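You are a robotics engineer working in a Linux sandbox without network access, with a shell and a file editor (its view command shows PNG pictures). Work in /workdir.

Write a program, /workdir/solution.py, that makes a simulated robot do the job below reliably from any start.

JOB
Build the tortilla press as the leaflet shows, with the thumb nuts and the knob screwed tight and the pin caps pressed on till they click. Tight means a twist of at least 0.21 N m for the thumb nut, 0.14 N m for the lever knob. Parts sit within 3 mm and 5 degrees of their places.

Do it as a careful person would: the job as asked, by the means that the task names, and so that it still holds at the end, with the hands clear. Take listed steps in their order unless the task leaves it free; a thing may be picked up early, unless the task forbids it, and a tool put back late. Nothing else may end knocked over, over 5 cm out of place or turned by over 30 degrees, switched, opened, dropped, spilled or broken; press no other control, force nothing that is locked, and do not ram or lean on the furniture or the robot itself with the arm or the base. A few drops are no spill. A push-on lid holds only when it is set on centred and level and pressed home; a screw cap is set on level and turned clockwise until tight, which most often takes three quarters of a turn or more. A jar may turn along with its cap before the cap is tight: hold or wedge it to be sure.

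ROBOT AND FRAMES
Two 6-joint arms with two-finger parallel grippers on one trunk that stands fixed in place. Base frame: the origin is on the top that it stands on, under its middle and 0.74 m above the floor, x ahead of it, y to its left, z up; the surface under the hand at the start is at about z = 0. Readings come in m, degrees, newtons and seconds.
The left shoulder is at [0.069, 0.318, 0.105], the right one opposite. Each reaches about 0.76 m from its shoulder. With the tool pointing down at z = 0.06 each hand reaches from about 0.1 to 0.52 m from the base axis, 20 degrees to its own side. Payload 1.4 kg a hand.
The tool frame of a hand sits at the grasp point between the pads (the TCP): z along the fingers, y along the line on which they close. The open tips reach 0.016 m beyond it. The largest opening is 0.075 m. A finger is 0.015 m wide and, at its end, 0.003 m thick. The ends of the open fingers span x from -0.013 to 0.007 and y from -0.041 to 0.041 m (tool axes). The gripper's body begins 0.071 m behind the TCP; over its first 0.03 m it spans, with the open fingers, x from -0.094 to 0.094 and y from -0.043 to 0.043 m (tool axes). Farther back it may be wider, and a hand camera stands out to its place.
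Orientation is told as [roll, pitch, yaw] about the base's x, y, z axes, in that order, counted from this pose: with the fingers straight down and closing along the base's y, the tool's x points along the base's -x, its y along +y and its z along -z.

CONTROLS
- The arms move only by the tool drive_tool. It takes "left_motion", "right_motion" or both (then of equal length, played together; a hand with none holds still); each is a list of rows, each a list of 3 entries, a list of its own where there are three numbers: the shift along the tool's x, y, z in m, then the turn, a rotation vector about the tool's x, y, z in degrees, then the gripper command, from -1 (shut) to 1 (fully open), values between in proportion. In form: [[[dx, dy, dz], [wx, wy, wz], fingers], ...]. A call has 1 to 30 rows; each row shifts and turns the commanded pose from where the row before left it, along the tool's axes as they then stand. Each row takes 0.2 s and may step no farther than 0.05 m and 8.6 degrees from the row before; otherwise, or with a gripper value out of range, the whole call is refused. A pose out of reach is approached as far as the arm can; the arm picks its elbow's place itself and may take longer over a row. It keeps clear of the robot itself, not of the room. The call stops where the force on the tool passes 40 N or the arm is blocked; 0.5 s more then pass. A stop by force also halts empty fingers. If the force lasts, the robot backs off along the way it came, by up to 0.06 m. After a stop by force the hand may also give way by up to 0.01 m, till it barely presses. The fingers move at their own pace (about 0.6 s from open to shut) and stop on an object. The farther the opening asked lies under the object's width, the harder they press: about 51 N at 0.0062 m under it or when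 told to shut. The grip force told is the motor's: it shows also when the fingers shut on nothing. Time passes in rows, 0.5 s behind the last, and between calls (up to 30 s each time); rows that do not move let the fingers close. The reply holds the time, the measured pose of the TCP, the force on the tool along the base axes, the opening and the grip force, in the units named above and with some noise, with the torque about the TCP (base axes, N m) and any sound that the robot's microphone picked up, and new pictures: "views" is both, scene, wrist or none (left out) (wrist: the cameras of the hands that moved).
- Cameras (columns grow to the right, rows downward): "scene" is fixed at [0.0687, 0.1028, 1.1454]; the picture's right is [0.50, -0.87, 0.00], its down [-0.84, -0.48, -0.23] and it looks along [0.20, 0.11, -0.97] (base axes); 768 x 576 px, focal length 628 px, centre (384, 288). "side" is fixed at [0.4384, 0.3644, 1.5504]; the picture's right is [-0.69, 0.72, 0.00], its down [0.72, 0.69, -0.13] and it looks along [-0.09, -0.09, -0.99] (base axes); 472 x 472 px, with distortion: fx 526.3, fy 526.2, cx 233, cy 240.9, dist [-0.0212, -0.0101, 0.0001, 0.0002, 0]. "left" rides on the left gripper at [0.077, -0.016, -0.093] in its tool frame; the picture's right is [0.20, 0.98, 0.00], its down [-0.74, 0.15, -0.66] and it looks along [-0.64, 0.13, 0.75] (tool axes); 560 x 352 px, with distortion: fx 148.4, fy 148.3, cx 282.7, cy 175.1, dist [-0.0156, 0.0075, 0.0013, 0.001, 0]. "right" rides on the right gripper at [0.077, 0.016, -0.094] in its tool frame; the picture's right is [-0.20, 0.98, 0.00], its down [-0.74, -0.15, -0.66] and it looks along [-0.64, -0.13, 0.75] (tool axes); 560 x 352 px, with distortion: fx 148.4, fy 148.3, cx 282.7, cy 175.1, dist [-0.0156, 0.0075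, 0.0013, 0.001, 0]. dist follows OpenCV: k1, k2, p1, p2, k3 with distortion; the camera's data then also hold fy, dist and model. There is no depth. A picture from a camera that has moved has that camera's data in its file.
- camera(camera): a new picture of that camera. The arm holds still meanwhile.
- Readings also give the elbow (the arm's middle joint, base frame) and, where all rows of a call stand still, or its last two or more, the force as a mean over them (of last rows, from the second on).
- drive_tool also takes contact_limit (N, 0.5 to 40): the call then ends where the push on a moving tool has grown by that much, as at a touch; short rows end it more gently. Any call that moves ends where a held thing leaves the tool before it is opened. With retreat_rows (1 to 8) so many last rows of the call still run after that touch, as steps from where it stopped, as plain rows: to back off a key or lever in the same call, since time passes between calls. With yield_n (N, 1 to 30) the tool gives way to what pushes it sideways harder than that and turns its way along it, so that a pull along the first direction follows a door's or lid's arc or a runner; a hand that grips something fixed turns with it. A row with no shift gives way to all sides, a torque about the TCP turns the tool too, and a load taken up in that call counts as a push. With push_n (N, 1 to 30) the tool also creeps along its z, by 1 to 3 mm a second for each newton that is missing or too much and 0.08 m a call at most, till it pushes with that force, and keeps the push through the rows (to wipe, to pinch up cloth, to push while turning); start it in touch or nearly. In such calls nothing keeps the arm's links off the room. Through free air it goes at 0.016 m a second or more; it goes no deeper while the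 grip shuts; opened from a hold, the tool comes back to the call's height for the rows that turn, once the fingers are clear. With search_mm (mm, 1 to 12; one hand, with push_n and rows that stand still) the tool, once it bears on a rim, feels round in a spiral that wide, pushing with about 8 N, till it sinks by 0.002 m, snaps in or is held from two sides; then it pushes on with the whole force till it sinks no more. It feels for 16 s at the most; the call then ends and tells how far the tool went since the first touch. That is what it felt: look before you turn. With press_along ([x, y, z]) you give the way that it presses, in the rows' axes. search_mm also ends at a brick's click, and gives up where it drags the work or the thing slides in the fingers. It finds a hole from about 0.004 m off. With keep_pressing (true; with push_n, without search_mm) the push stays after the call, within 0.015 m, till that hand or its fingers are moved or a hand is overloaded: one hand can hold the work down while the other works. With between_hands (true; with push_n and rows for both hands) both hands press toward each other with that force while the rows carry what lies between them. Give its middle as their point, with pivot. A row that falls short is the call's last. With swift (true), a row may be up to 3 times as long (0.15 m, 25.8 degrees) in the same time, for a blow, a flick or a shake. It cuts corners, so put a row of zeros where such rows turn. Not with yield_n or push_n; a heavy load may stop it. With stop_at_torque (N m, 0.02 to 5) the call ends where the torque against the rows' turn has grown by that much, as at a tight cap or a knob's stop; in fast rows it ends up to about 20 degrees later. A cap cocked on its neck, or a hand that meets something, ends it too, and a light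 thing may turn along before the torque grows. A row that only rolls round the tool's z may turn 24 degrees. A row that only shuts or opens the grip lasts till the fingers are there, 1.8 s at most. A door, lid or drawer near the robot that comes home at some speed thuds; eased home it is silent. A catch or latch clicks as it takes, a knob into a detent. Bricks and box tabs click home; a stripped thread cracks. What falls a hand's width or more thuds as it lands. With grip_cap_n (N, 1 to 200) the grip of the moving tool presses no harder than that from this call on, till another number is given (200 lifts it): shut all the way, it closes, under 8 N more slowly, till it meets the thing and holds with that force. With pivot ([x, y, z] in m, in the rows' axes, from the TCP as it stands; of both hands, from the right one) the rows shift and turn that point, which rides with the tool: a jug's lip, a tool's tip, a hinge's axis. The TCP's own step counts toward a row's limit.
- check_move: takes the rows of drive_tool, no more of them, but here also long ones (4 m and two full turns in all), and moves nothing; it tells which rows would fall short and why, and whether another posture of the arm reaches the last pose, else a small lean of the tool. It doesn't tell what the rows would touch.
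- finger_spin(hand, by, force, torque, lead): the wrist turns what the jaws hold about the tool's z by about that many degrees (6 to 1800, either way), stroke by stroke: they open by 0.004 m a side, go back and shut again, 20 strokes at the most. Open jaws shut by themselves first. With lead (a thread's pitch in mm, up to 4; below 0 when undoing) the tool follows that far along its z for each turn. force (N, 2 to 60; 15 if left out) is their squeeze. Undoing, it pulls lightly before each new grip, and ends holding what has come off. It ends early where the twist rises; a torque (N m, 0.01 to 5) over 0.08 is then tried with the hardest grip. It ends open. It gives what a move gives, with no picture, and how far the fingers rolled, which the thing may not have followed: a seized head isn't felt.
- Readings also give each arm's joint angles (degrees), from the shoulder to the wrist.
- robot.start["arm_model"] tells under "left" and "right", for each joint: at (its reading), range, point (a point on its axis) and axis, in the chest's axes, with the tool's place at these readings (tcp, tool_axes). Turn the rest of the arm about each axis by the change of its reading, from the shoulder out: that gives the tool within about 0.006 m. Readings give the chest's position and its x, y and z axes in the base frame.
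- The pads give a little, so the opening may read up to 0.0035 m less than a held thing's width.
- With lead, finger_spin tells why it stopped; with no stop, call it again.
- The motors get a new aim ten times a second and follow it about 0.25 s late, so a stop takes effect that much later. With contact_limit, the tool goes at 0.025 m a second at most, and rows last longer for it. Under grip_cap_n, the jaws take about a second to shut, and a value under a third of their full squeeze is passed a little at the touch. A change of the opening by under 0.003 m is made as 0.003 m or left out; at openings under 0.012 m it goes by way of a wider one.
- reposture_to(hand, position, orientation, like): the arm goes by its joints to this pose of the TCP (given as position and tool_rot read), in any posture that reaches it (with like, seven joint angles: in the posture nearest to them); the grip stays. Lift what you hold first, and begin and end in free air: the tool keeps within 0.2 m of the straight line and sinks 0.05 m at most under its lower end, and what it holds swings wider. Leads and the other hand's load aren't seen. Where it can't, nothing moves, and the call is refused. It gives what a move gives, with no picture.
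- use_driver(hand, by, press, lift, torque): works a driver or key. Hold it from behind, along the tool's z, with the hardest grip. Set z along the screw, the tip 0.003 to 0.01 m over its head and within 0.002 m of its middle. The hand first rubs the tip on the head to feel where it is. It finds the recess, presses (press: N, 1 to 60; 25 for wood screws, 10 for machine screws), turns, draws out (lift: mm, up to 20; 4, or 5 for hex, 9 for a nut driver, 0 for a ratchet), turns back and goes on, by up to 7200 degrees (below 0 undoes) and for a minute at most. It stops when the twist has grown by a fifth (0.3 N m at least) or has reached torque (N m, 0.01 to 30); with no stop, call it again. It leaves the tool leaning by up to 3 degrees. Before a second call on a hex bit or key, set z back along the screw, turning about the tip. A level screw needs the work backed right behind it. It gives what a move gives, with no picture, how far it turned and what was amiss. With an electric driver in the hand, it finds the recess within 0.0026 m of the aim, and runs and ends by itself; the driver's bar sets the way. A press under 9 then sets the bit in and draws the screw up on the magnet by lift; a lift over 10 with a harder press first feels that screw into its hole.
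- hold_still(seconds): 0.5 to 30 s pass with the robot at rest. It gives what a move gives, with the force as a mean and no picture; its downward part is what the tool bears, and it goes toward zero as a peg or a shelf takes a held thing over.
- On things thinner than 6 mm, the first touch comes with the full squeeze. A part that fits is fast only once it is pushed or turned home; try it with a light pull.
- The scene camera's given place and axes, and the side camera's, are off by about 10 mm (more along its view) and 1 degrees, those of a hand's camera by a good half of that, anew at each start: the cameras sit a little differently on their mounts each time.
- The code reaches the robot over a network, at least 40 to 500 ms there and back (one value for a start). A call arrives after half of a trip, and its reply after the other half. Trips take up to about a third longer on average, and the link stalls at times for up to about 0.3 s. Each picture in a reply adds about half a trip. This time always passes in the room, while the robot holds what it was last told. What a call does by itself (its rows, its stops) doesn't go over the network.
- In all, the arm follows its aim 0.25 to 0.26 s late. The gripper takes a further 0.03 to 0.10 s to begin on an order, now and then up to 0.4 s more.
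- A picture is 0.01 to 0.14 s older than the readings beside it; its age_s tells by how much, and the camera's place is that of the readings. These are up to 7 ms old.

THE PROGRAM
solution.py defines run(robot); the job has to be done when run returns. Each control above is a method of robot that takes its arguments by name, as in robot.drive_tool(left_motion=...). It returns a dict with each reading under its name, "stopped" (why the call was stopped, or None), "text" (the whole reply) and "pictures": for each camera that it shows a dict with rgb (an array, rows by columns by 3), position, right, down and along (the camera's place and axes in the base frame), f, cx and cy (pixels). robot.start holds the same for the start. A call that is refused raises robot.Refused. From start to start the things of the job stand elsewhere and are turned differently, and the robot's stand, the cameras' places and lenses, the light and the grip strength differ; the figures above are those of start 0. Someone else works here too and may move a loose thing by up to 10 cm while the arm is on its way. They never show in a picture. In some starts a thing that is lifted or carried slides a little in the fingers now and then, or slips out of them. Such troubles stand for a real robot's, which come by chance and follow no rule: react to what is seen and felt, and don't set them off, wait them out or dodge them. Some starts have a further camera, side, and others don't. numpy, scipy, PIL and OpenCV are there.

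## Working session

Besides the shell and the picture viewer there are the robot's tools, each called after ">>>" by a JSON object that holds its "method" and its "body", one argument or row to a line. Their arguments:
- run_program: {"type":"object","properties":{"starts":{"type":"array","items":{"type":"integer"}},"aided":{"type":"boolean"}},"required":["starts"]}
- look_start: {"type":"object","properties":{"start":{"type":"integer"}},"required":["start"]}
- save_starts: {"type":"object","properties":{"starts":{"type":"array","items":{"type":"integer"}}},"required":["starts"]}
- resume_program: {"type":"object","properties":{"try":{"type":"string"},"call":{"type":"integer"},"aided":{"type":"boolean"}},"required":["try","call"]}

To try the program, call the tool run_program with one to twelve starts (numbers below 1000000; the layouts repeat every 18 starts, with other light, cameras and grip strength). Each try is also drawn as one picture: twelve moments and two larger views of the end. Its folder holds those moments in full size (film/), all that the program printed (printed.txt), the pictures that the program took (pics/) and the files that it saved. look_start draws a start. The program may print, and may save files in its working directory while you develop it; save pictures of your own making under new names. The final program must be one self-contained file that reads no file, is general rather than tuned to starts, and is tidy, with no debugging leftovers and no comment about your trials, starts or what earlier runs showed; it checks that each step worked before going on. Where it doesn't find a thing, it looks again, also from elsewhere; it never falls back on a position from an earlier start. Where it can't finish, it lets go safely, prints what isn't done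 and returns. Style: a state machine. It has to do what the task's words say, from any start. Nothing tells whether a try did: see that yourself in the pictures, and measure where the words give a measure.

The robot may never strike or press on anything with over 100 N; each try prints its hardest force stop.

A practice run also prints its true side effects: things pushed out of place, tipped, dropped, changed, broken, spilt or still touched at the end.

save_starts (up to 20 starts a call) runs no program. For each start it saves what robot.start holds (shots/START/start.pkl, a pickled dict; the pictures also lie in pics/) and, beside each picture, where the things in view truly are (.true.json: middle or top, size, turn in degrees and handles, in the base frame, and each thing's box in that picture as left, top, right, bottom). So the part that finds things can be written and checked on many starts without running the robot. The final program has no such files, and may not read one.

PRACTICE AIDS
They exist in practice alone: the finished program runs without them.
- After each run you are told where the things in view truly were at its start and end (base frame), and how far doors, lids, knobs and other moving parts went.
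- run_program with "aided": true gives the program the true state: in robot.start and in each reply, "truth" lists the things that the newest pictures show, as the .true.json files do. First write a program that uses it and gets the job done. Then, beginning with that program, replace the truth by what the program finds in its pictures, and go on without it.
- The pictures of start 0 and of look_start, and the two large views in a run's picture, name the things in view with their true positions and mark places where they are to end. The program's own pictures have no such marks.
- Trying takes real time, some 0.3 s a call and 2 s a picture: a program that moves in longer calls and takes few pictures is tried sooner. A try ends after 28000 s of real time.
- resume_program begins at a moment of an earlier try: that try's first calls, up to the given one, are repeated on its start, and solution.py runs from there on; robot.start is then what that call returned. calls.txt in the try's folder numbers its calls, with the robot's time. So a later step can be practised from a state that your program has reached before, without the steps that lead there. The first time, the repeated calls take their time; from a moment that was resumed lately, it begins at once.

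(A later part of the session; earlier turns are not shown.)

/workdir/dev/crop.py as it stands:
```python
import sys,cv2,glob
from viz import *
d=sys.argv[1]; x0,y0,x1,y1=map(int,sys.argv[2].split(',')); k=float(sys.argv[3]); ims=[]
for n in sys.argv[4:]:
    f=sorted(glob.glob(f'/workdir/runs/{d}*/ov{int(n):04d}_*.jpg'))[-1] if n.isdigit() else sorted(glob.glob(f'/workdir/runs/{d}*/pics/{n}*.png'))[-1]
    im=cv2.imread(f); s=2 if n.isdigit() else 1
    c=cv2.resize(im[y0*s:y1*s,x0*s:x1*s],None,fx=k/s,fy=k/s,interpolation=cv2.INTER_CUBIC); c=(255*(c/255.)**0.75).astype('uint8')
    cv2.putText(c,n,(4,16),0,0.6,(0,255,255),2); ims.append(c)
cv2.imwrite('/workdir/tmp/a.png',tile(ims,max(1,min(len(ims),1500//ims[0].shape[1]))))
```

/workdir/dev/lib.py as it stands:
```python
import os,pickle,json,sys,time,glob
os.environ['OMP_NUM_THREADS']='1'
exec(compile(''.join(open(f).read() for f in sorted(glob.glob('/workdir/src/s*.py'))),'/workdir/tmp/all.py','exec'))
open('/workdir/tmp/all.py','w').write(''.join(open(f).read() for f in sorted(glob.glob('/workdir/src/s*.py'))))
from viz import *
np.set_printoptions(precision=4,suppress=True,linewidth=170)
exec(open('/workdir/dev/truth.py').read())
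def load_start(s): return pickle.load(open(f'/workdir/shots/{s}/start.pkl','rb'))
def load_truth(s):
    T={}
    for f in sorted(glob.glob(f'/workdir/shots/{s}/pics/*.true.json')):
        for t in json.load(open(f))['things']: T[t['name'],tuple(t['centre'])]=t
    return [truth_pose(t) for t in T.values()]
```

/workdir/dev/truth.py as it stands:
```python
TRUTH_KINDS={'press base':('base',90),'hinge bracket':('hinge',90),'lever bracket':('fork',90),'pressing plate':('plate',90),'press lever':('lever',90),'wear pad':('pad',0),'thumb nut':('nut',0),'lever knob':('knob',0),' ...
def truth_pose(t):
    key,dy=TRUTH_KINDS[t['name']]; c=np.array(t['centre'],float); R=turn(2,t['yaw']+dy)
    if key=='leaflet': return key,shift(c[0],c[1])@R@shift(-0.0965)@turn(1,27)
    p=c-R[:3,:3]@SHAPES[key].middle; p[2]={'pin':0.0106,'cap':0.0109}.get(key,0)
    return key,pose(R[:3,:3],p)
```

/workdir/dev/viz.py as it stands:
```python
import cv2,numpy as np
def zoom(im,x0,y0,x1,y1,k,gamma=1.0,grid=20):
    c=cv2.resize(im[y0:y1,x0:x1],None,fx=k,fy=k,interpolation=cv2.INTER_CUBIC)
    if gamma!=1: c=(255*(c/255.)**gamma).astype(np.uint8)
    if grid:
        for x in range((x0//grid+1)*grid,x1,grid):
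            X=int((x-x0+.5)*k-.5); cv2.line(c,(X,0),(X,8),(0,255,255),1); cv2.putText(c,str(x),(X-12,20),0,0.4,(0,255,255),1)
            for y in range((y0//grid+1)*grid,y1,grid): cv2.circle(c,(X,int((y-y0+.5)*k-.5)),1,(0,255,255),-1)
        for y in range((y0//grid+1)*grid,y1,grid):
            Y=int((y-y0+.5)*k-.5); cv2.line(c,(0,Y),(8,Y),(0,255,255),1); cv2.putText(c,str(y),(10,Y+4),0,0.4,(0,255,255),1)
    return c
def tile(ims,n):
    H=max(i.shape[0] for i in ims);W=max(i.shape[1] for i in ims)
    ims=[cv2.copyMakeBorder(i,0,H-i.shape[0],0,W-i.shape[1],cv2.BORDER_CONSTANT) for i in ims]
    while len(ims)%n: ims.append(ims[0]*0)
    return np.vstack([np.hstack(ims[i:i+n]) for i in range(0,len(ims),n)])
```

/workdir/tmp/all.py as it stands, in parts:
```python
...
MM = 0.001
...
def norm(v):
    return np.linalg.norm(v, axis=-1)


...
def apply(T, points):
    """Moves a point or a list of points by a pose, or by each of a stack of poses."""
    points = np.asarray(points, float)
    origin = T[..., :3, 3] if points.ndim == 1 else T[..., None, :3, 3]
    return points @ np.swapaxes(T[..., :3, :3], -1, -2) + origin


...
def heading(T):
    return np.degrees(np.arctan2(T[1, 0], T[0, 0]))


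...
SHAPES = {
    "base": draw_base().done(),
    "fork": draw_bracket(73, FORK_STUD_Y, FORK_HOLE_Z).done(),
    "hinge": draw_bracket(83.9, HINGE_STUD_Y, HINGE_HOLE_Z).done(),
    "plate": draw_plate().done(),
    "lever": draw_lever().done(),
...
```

View /workdir/tmp/a.png

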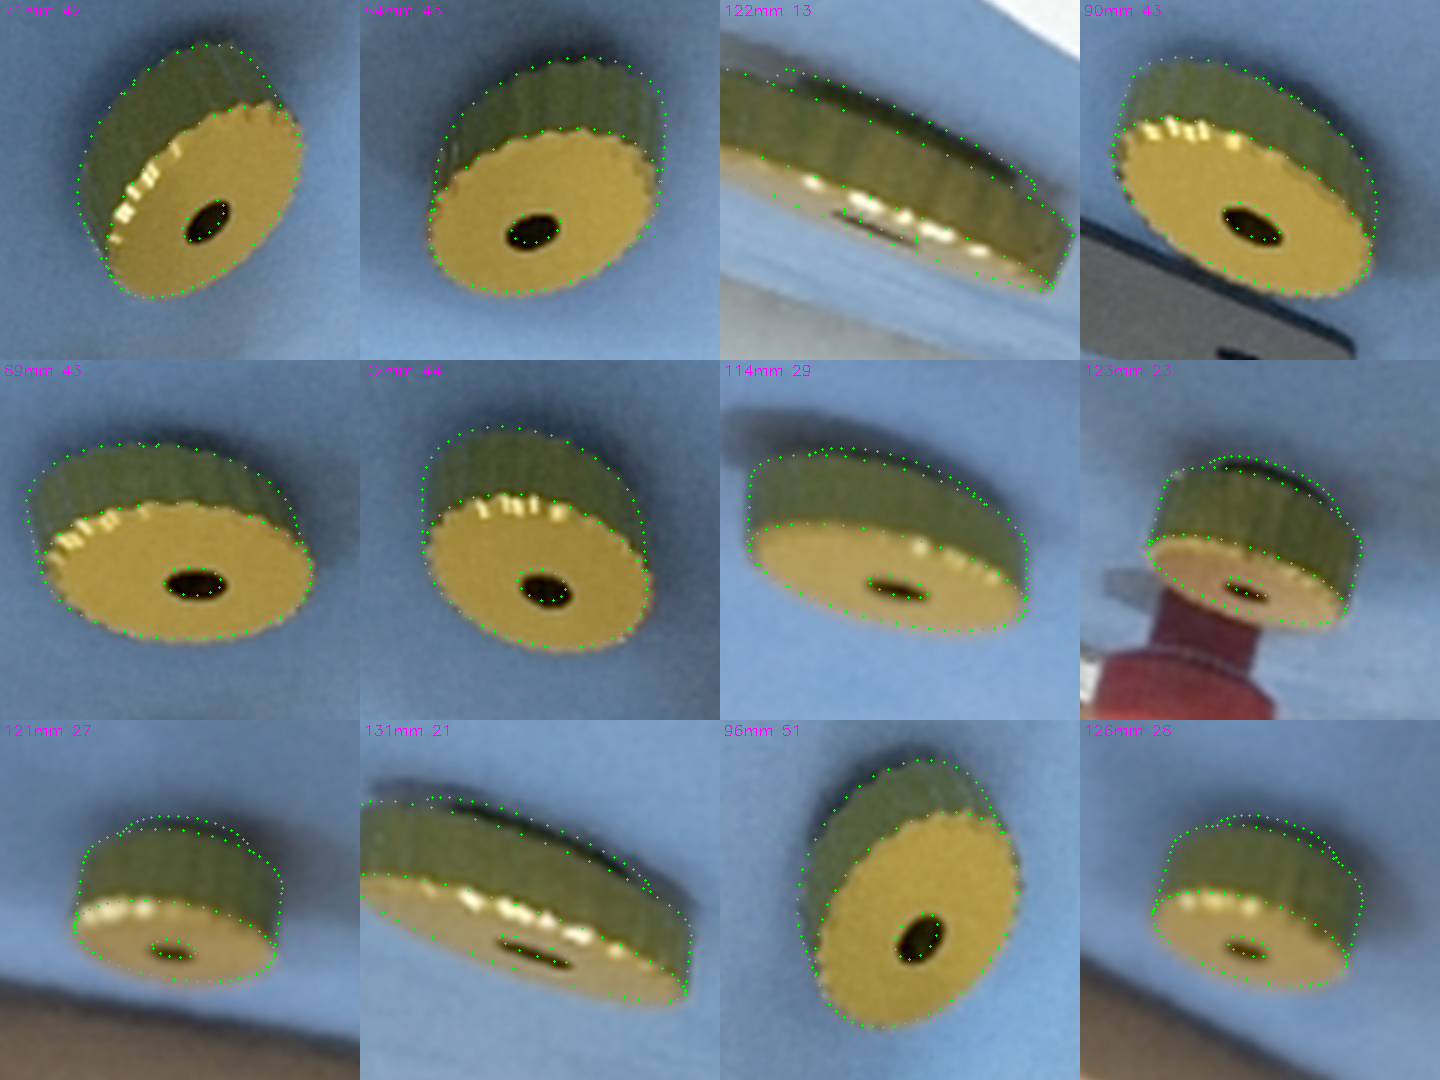

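```bash
cd /workdir/dev; python crop.py 020 0,0,560,352 1.3 175 181 199 202 213 229
```

```text
(no output)
```

View /workdir/tmp/a.png

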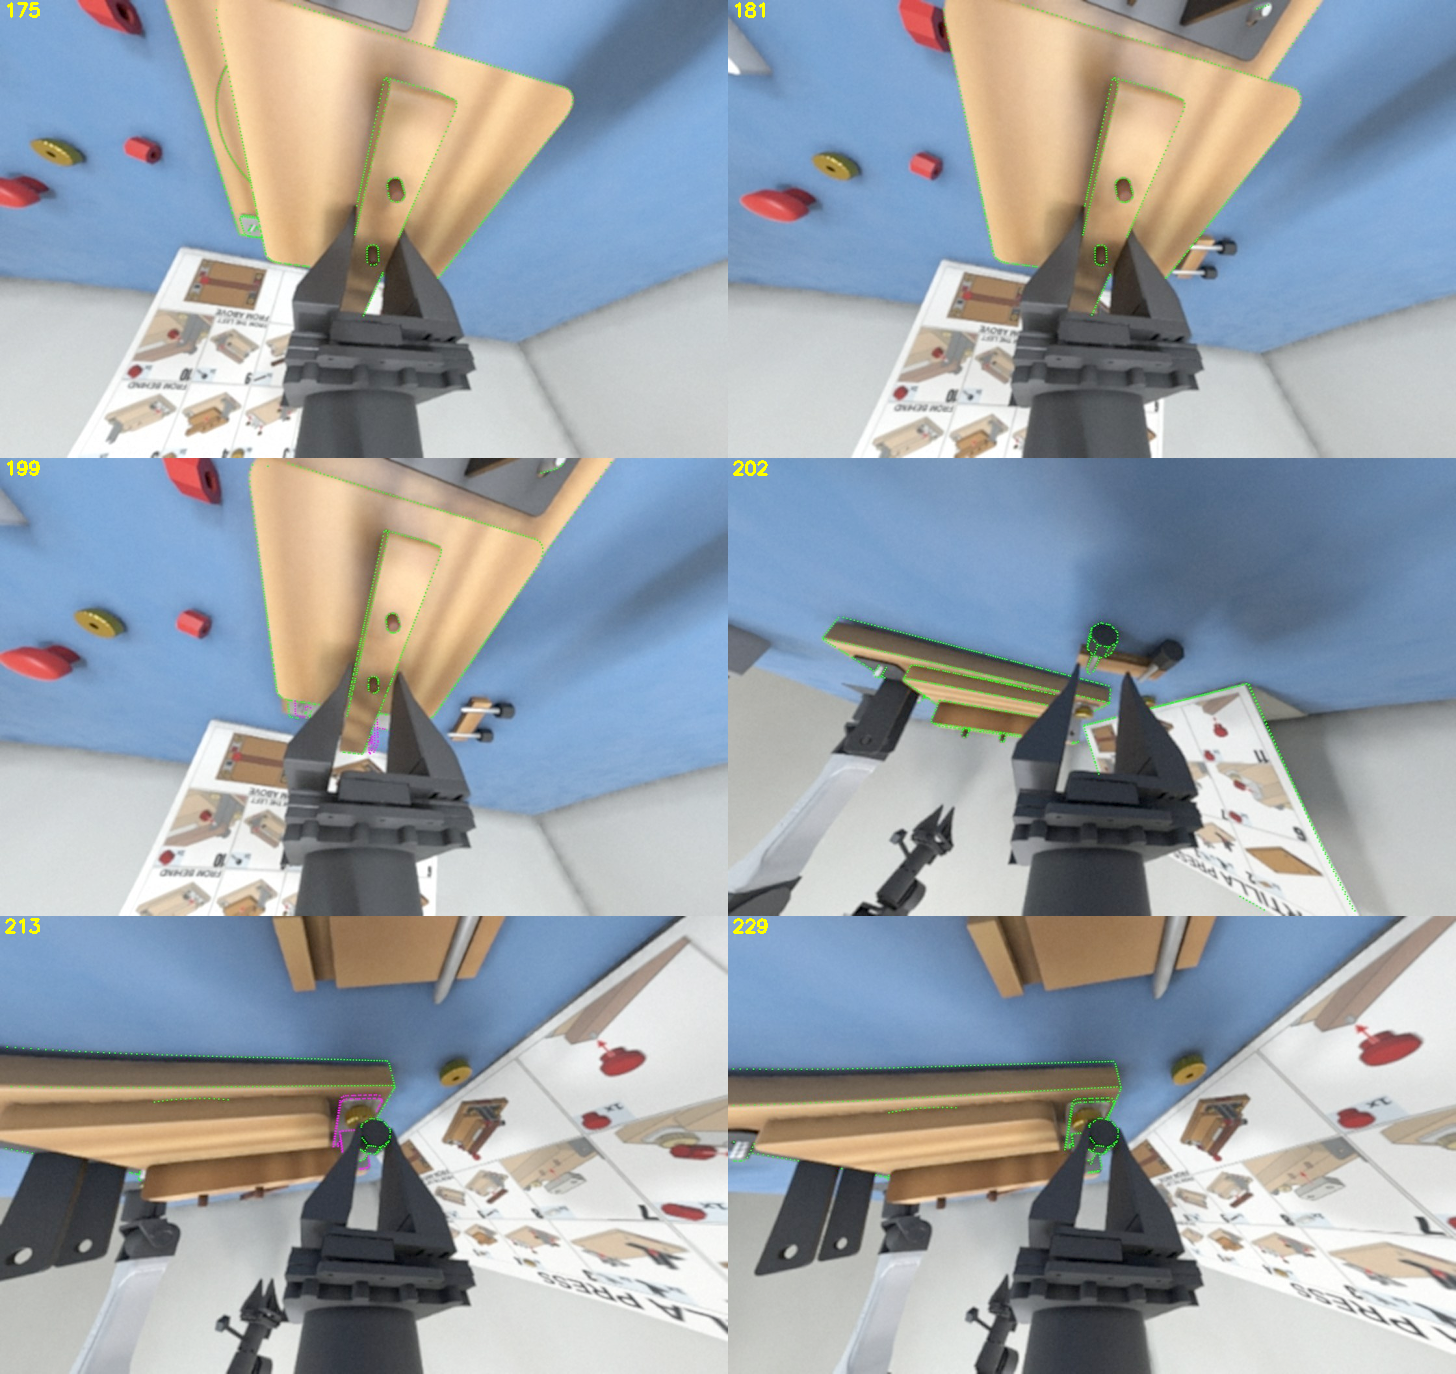

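```bash
cd /workdir/dev; cat > cmp.py <<'E'
from lib import *
run=sys.argv[1]; kinds=sys.argv[2:]
for f in sorted(glob.glob(f'/workdir/runs/{run}*/view*.pkl')):
    v=pickle.load(open(f,'rb')); s=f[-8:-4]
    for k,T,par in v['things']:
        if k not in kinds or not (par or k=='base'): continue
        c=apply(T,SHAPES[k].middle)
        tr=[t for t in v['truth'] or [] if TRUTH_KINDS[t['name']][0]==k]
        if tr:
            t=min(tr,key=lambda t:norm(np.array(t['centre'])-c)); dy=(heading(T)-t['yaw']-TRUTH_KINDS[t['name']][1]+90)%180-90
            s+=f" | {k} {((c-t['centre'])/MM).round(1)} {dy:.1f}"
    print(s)
E
python cmp.py 020 base hinge plate fork; cat /workdir/runs/020_start13/calls.txt | sed -n 172,178p | cut -c1-200
```

```text
0164 | base [-0.5 -0.3 -1.2] 0.0 | hinge [-0.2  0.7 -2.9] -0.3 | fork [-0.  -0.5 -2.9] -0.1
0166 | base [-0.4 -0.2 -1.3] 0.0 | hinge [-0.1  0.7 -2.9] -0.3 | fork [ 0.  -0.4 -2.9] -0.2
0173 | base [-0.4 -0.2 -1.3] 0.0 | hinge [-0.1  0.8 -2.9] -0.3 | fork [ 0.1 -0.4 -2.9] -0.2 | plate [-1.  -1.4 -2.6] 0.2
0175 | base [-0.4 -0.2 -1.3] 0.0 | hinge [-0.1  0.8 -2.9] -0.3 | fork [ 0.1 -0.4 -2.9] -0.2 | plate [-0.5  1.1 -1.1] -0.1
0177 | base [-0.4 -0.2 -1.3] 0.0 | hinge [ 1.6  0.4 -2.9] 1.8 | fork [ 0.  -0.4 -2.9] -0.2 | plate [-0.4 -0.3 -1.7] -0.3
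0181 | base [-0.4 -0.2 -1.3] 0.0 | hinge [ 1.5  0.5 -2.9] 1.8 | fork [ 0.  -0.4 -2.9] -0.2 | plate [-0.9  0.3 -1. ] -0.5
0185 | base [-5.1  0.8 -1.2] 0.5 | hinge [-3.3  2.4 -2.9] 2.3 | fork [-4.5 -0.5 -2.9] 0.3 | plate [ 0.6  0.4 -1.4] 0.0
0189 | base [-0.4 -0.4 -1.3] -0.1 | hinge [ 1.6  0.  -2.9] 1.7 | fork [ 0.1 -0.4 -2.9] -0.3 | plate [-1.   0.8 -1.6] -0.3
0193 | base [-0.6  0.  -1.2] -0.1 | hinge [ 1.4  0.5 -2.9] 1.7 | fork [-0.2 -0.1 -2.9] -0.2 | plate [-0.   0.7 -1. ] -0.3
0196 | base [-0.5  0.  -1.3] -0.0 | hinge [ 1.4  0.6 -2.9] 1.7 | fork [-0.1 -0.1 -2.9] -0.2 | plate [-0.4 -0.1 -1.5] -0.2
0199 | base [-0.5 -0.2 -1.3] -0.1 | hinge [ 1.3  0.1 -2.9] 1.3 | fork [-0.1 -0.3 -3. ] -0.2 | plate [-0.6  0.1  0. ] -0.3
0202 | base [ 0.3  4.3 -1.3] 1.8 | hinge [ 1.7  8.2 -2.9] 3.1 | fork [ 1.2  0.4 -3. ] 1.6 | plate [-0.7  0.4 -1.3] -0.2
0204 | base [ 0.4  1.  -1.3] 0.5 | hinge [ 1.9  2.4 -2.8] 1.8 | fork [ 0.9 -0.3 -3.1] 0.4 | plate [-0.8 -2.7 -1.5] -1.3
0211 | base [ 0.5  1.  -1.3] 0.5 | hinge [ 2.   2.4 -2.8] 1.8 | fork [ 1.  -0.3 -3.1] 0.4 | plate [-0.6 -2.6 -1.5] -1.3
0213 | base [ 0.5  1.  -1.3] 0.5 | hinge [ 2.   2.4 -2.8] 1.8 | fork [ 1.  -0.3 -3.1] 0.4 | plate [-0.6 -2.6 -1.5] -1.3
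0217 | base [-0.3  0.3 -1.4] 0.3 | hinge [ 1.3  1.2 -3. ] 1.5 | fork [ 0.2 -0.4 -3.1] 0.1 | plate [-1.3 -3.4 -1.6] -1.5
0221 | base [-0.3  0.3 -1.4] 0.2 | hinge [ 0.9 -0.7 -3. ] -2.2 | fork [ 0.2 -0.3 -3.1] 0.1 | plate [-1.3 -3.5 -1.6] -1.6
0225 | base [-0.2  0.3 -1.4] 0.2 | hinge [ 0.8 -1.2 -3. ] -2.8 | fork [ 0.3 -0.1 -3. ] -0.0 | plate [-1.2 -3.5 -1.7] -1.7
0229 | base [-0.3  0.3 -1.4] 0.0 | hinge [ 0.7 -1.4 -3. ] -3.1 | fork [ 0.2  0.1 -3. ] -0.1 | plate [-1.3 -3.6 -1.7] -1.8
0236 | base [-0.2  0.3 -1.4] 0.0 | hinge [ 0.6 -1.5 -3.1] -3.3 | fork [ 0.2  0.2 -2.9] -0.2 | plate [-1.2 -3.6 -1.7] -1.8
172 363.1 s drive_tool
173 363.3 s camera
174 366.8 s drive_tool
175 367.0 s camera
176 369.2 s drive_tool
177 369.3 s camera
178 373.2 s drive_tool
```

```bash
cd /workdir/dev; ls ../runs/020_start13/pics | head -8; ls ../runs/*/view*.pkl | wc -l; for r in ../runs/0{07,08,09,1,2}*; do echo -n "$(basename $r):$(ls $r/view*.pkl 2>/dev/null| wc -l)/$(ls $r/pics/*.png 2>/dev/null | wc -l) "; done; python - <<'E'
import json,glob,collections
S=collections.defaultdict(collections.Counter)
for f in glob.glob('/workdir/shots/*/pics/*.true.json'):
    for t in json.load(open(f))['things']:
        S[t['name']][tuple(t['size']),tuple(t.get('foot_top_z',()))]+=1; last=t
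        if t['name']=='press lever': lv=t
for k,v in S.items(): print(k,v.most_common(3))
print(lv)
E
cat t_ba.py | head -60
```

```text
204_left.json
204_left.png
206_left.json
206_left.png
214_left.json
214_left.png
216_left.json
216_left.png
37
007_start13:0/59 007_start4:0/66 008_start13:0/55 008_start4:0/53 009_start13:0/4 009_start4:0/4 009_start7:0/4 010_start13:0/4 011_start13:0/5 011_start4:0/5 012_start13:0/37 013_start13:0/1 014_start13:0/2 015_start13:9/10 016_start13:0/0 017_start13:0/0 018_start13:4/4 019_start13:4/4 020_start13:20/20 press base [(((0.19, 0.29, 0.041), (0.0, 0.041)), 72)]
hinge bracket [(((0.168, 0.036, 0.049), (0.0, 0.049)), 72)]
lever bracket [(((0.146, 0.036, 0.091), (0.0, 0.091)), 72)]
pressing plate [(((0.18, 0.222, 0.062), (0.0, 0.062)), 72)]
pivot pin [(((0.022, 0.022, 0.07), (0.0, 0.022)), 144)]
wear pad [(((0.08, 0.028, 0.017), (0.0, 0.017)), 72)]
press lever [(((0.028, 0.247, 0.033), (0.0, 0.033)), 72)]
thumb nut [(((0.028, 0.028, 0.015), (0.0, 0.015)), 288)]
pin cap [(((0.022, 0.022, 0.018), (0.0, 0.022)), 144)]
lever knob [(((0.036, 0.036, 0.034), (0.0, 0.034)), 72)]
pin rest [(((0.024, 0.09, 0.013), (0.0, 0.013)), 72)]
{'name': 'press lever', 'centre': [0.519, -0.637, 0.017], 'size': [0.028, 0.247, 0.033], 'yaw': 15.0, 'tilt': 0, 'foot_top_z': [0.0, 0.033]}
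from lib0 import *
XM=pickle.load(open('mounts.pkl','rb'))
O=pickle.load(open('cams.pkl','rb'))
NAMES=['base','hinge','fork','plate','lever','pad','nut','knob','cap','pin','rest']
OB={}
for o in O:
    for k,T,i in o['objs']: OB.setdefault(i,[k,T.copy(),T.copy()])
    o['P']=Picture(o['pic'])
ids=list(OB); cams=sorted({(o['s'],o['h']) for o in O}); INT={c:np.zeros(3) for c in cams}
P0={n:dict(PAR[n]) for n in NAMES}
for it,(reach,sig) in enumerate(((5,2),(4,1.5),(3,1),(3,1),(2.5,0.7),(2,0.6),(2,0.5),(2,0.5))):
    SJ={n:shape_jac(n,list(PAR[n])) for n in NAMES}; keys=[(n,k) for n in NAMES for k in SJ[n]]
    n0=len(keys); n1=n0+6*len(ids); n2=n1+3*len(cams); H=np.zeros((n2,n2)); g=np.zeros(n2); back=[]; tot=[]
    for o in O:
        pic=o['P']; bl=hand_blockers(XM[o['s'],o['h']],o['w']); V=inv(o['C']); items=[(SH[k],V@OB[i][1],k,i) for k,_,i in o['objs']]
        ci=cams.index((o['s'],o['h'])); d=o['pic']; pic.f=np.array([d['f'],d['fy']])*(1+INT[cams[ci]][0]); pic.c=np.array([d['cx'],d['cy']])+INT[cams[ci]][1:]
        rows=[];R=[];W=[];Jc=[]
        for b,(s,T,k,i) in enumerate(items):
            j,w=pic.outline(s,T,[(a,U,-0.0002) for m,(a,U,_,_) in enumerate(items) if m!=b]+bl)
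            if len(j)<3: continue
            X=apply(T,s.P[j]); nn=pic.normals(X,s.Tn[j]@T[:3,:3].T); u=pic.project(X); E=edge_jacobian(pic,X,nn)
            pairs=cKDTree(u).query_pairs(3.0,output_type='ndarray'); a,bb=pairs.T; off=np.abs(((u[a]-u[bb])*nn[a]).sum(1))
            close=(off>0.5)&(np.abs((nn[a]*nn[bb]).sum(1))>0.9); crowd=np.ones(len(u)); crowd[pairs[close].ravel()]=0.03
            at,st=pic.peaks(u,nn,s.kind[j]==LINE,reach); r,like=match(at,st,np.zeros(len(u)),sig)
            J=np.zeros((len(j),n2))
            for key,D in SJ[k].items(): J[:,keys.index((k,key))]=((D[j]@T[:3,:3].T)*E[:,:3]).sum(1)
            m=n0+6*ids.index(i); J[:,m:m+6]=E@adjoint(T)
            J[:,n1+3*ci:n1+3*ci+3]=np.c_[((u-pic.c)*nn).sum(1),nn]
            rows.append(J);R.append(r);W.append(w*like*crowd);Jc.append(-E)
        J,R,W,Jc=map(np.concatenate,(rows,R,W,Jc)); tot.append((W@R**2,W.sum()))
        A=np.linalg.inv(Jc.T@(Jc*W[:,None])+np.diag([1e4]*3+[1e2]*3)); use=np.flatnonzero(np.abs(J).sum(0)); J=J[:,use]; B=Jc.T@(J*W[:,None]); gc=Jc.T@(W*R)
        H[np.ix_(use,use)]+=J.T@(J*W[:,None])-B.T@A@B; g[use]+=J.T@(W*R)-B.T@A@gc; back.append((A,B,gc,use)); o['cov']=A; o['n']=W.sum()
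    for m,(n,k) in enumerate(keys): H[m,m]+=1/2**2; g[m]+=(P0[n][k]-PAR[n][k])/2**2
    for m,i in enumerate(ids):
        k,T,T0=OB[i]; sd=np.array([0.0003,0.0003,0.00005,0.0005,0.0005,0.008])
        if k in('pin','cap'): sd=np.array([0.003,0.003,0.001,0.03,0.03,0.5])
        if k in('nut','knob'): sd[5]=1e-4
        if k in('plate','lever'): sd[:2]=0.0006
        sl=slice(n0+6*m,n0+6*m+6); H[sl,sl]+=np.diag(1/sd**2); g[sl]-=untwist(inv(T0)@T)/sd**2
    for m,c in enumerate(cams):
        sd=np.array([0.01,1,1]); sl=slice(n1+3*m,n1+3*m+3); H[sl,sl]+=np.diag(1/sd**2); g[sl]-=INT[c]/sd**2
    x=np.linalg.solve(H,g)*1.3; sd=np.sqrt(np.diag(np.linalg.inv(H)))
    for m,(n,k) in enumerate(keys): PAR[n][k]+=x[m]
    for m,i in enumerate(ids): OB[i][1]=OB[i][1]@twist(x[n0+6*m:n0+6*m+6])
    for m,c in enumerate(cams): INT[c]+=x[n1+3*m:n1+3*m+3]
    for o,(A,B,gc,use) in zip(O,back): o['C']=o['C']@twist(A@(gc-B@x[use]))
    rebuild(); tot=np.sum(tot,0); print(it,np.sqrt(tot[0]/tot[1]),tot[1],flush=True)
for n in NAMES: print(n,' '.join(f'{k}={PAR[n][k]:.2f}({sd[keys.index((n,k))]:.2f})' if (n,k) in keys else f'{k}={PAR[n][k]:.2f}(-)' for k in PAR[n]))
print(INT)
for i in ids: e=untwist(inv(OB[i][2])@OB[i][1]); print(i,(e[:3]*1000).round(1),np.degrees(e[3:]).round(1))
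for o in O: del o['P']; o['objs']=[(k,OB[i][1],i) for k,_,i in o['objs']]
pickle.dump(O,open('cams2.pkl','wb')); json.dump(PAR,open('par_ba.json','w'))
```

```bash
cd /workdir/dev; cat t_close.py; python - <<'E'
import pickle
O=pickle.load(open('cams2.pkl','rb')); print(len(O),O[0].keys(),O[0]['pic'].keys(),[(k,i) for k,T,i in O[0]['objs']][:20])
E
python - <<'E'
import cv2,sys
sys.path.insert(0,'/workdir/dev')
from viz import *
import glob
f=sorted(glob.glob('/workdir/runs/020_start13/pics/*.png'))
im=cv2.imread(f[14]); im2=cv2.imread(f[10]); print(f[14],f[10])
cv2.imwrite('/workdir/tmp/a.png',tile([zoom(im,150,90,330,220,4,0.8,0),zoom(im,0,120,180,250,4,0.8,0),zoom(im2,260,0,440,130,4,0.8,0),zoom(im2,230,100,410,230,4,0.8,0)],2))
E
```

```text
from lib import *
O=pickle.load(open('cams2.pkl','rb')); kind=sys.argv[1]; V=[]
for o in O:
    pic=None
    for t in o['r']['truth']:
        k,T=truth_pose(t)
        if k!=kind: continue
        pic=pic or Picture(o['pic']); U=inv(o['C'])@T; c=apply(U,SHAPES[k].middle); u=pic.project(c)
        if c[2]>0.03 and 30<u[0]<530 and 30<u[1]<170:
            eye=inv(U)[:3,3]; V.append((c[2],np.degrees(np.arctan2(eye[2],norm(eye[:2]))),o,U,u))
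V.sort(key=lambda v:v[0]*(1+v[1]/60)); ims=[]
for z,el,o,U,u in V[:12]:
    pic=Picture(o['pic']); r=int(SHAPES[kind].radius*1.5*148/z)+3; x,y=u.astype(int); k=360/(2*r)
    M=np.array([[k,0,180-k*u[0]],[0,k,180-k*u[1]]]); im=cv2.warpAffine(pic.rgb,M,(360,360),flags=cv2.INTER_LANCZOS4); im=(255*(im/255.)**0.7).astype('uint8')
    if len(sys.argv)>2:
        i,_=pic.outline(SHAPES[kind],U,lambda p:np.zeros(len(p),bool),1.0)
        for p in pic.project(apply(U,SHAPES[kind].points[i])): cv2.circle(im,tuple((M@np.r_[p,1]).round().astype(int)),1,(0,255,0),-1)
    cv2.putText(im,f'{z*1000:.0f}mm {el:.0f}',(3,15),0,0.5,(255,0,255),1); ims.append(im)
cv2.imwrite('../tmp/a.png',tile(ims,4)[...,::-1])
185 dict_keys(['run', 'i', 's', 'h', 'C', 'objs', 'tag', 'score', 'w', 'r', 'pic', 'cov', 'n']) dict_keys(['position', 'right', 'down', 'along', 'f', 'cx', 'cy', 'fy', 'dist', 'model', 'age_s', 'rgb']) [('base', (4, 'press base', (0.365, 0.055, 0.021))), ('hinge', (4, 'hinge bracket', (0.225, 0.415, 0.025))), ('fork', (4, 'lever bracket', (0.156, -0.19, 0.046))), ('plate', (4, 'pressing plate', (0.489, 0.477, 0.031))), ('pin', (4, 'pivot pin', (0.428, 0.251, 0.011))), ('pad', (4, 'wear pad', (0.372, -0.251, 0.009))), ('lever', (4, 'press lever', (0.372, -0.432, 0.017))), ('pin', (4, 'pivot pin', (0.487, 0.238, 0.011))), ('nut', (4, 'thumb nut', (0.113, 0.098, 0.008))), ('nut', (4, 'thumb nut', (0.399, -0.151, 0.008))), ('nut', (4, 'thumb nut', (0.2, -0.133, 0.008))), ('nut', (4, 'thumb nut', (0.516, -0.252, 0.008))), ('cap', (4, 'pin cap', (0.231, -0.089, 0.011))), ('cap', (4, 'pin cap', (0.306, -0.087, 0.011))), ('knob', (4, 'lever knob', (0.458, -0.12, 0.017))), ('rest', (4, 'pin rest', (0.455, 0.234, 0.007)))]
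/workdir/runs/020_start13/pics/258_left.png /workdir/runs/020_start13/pics/243_left.png
```

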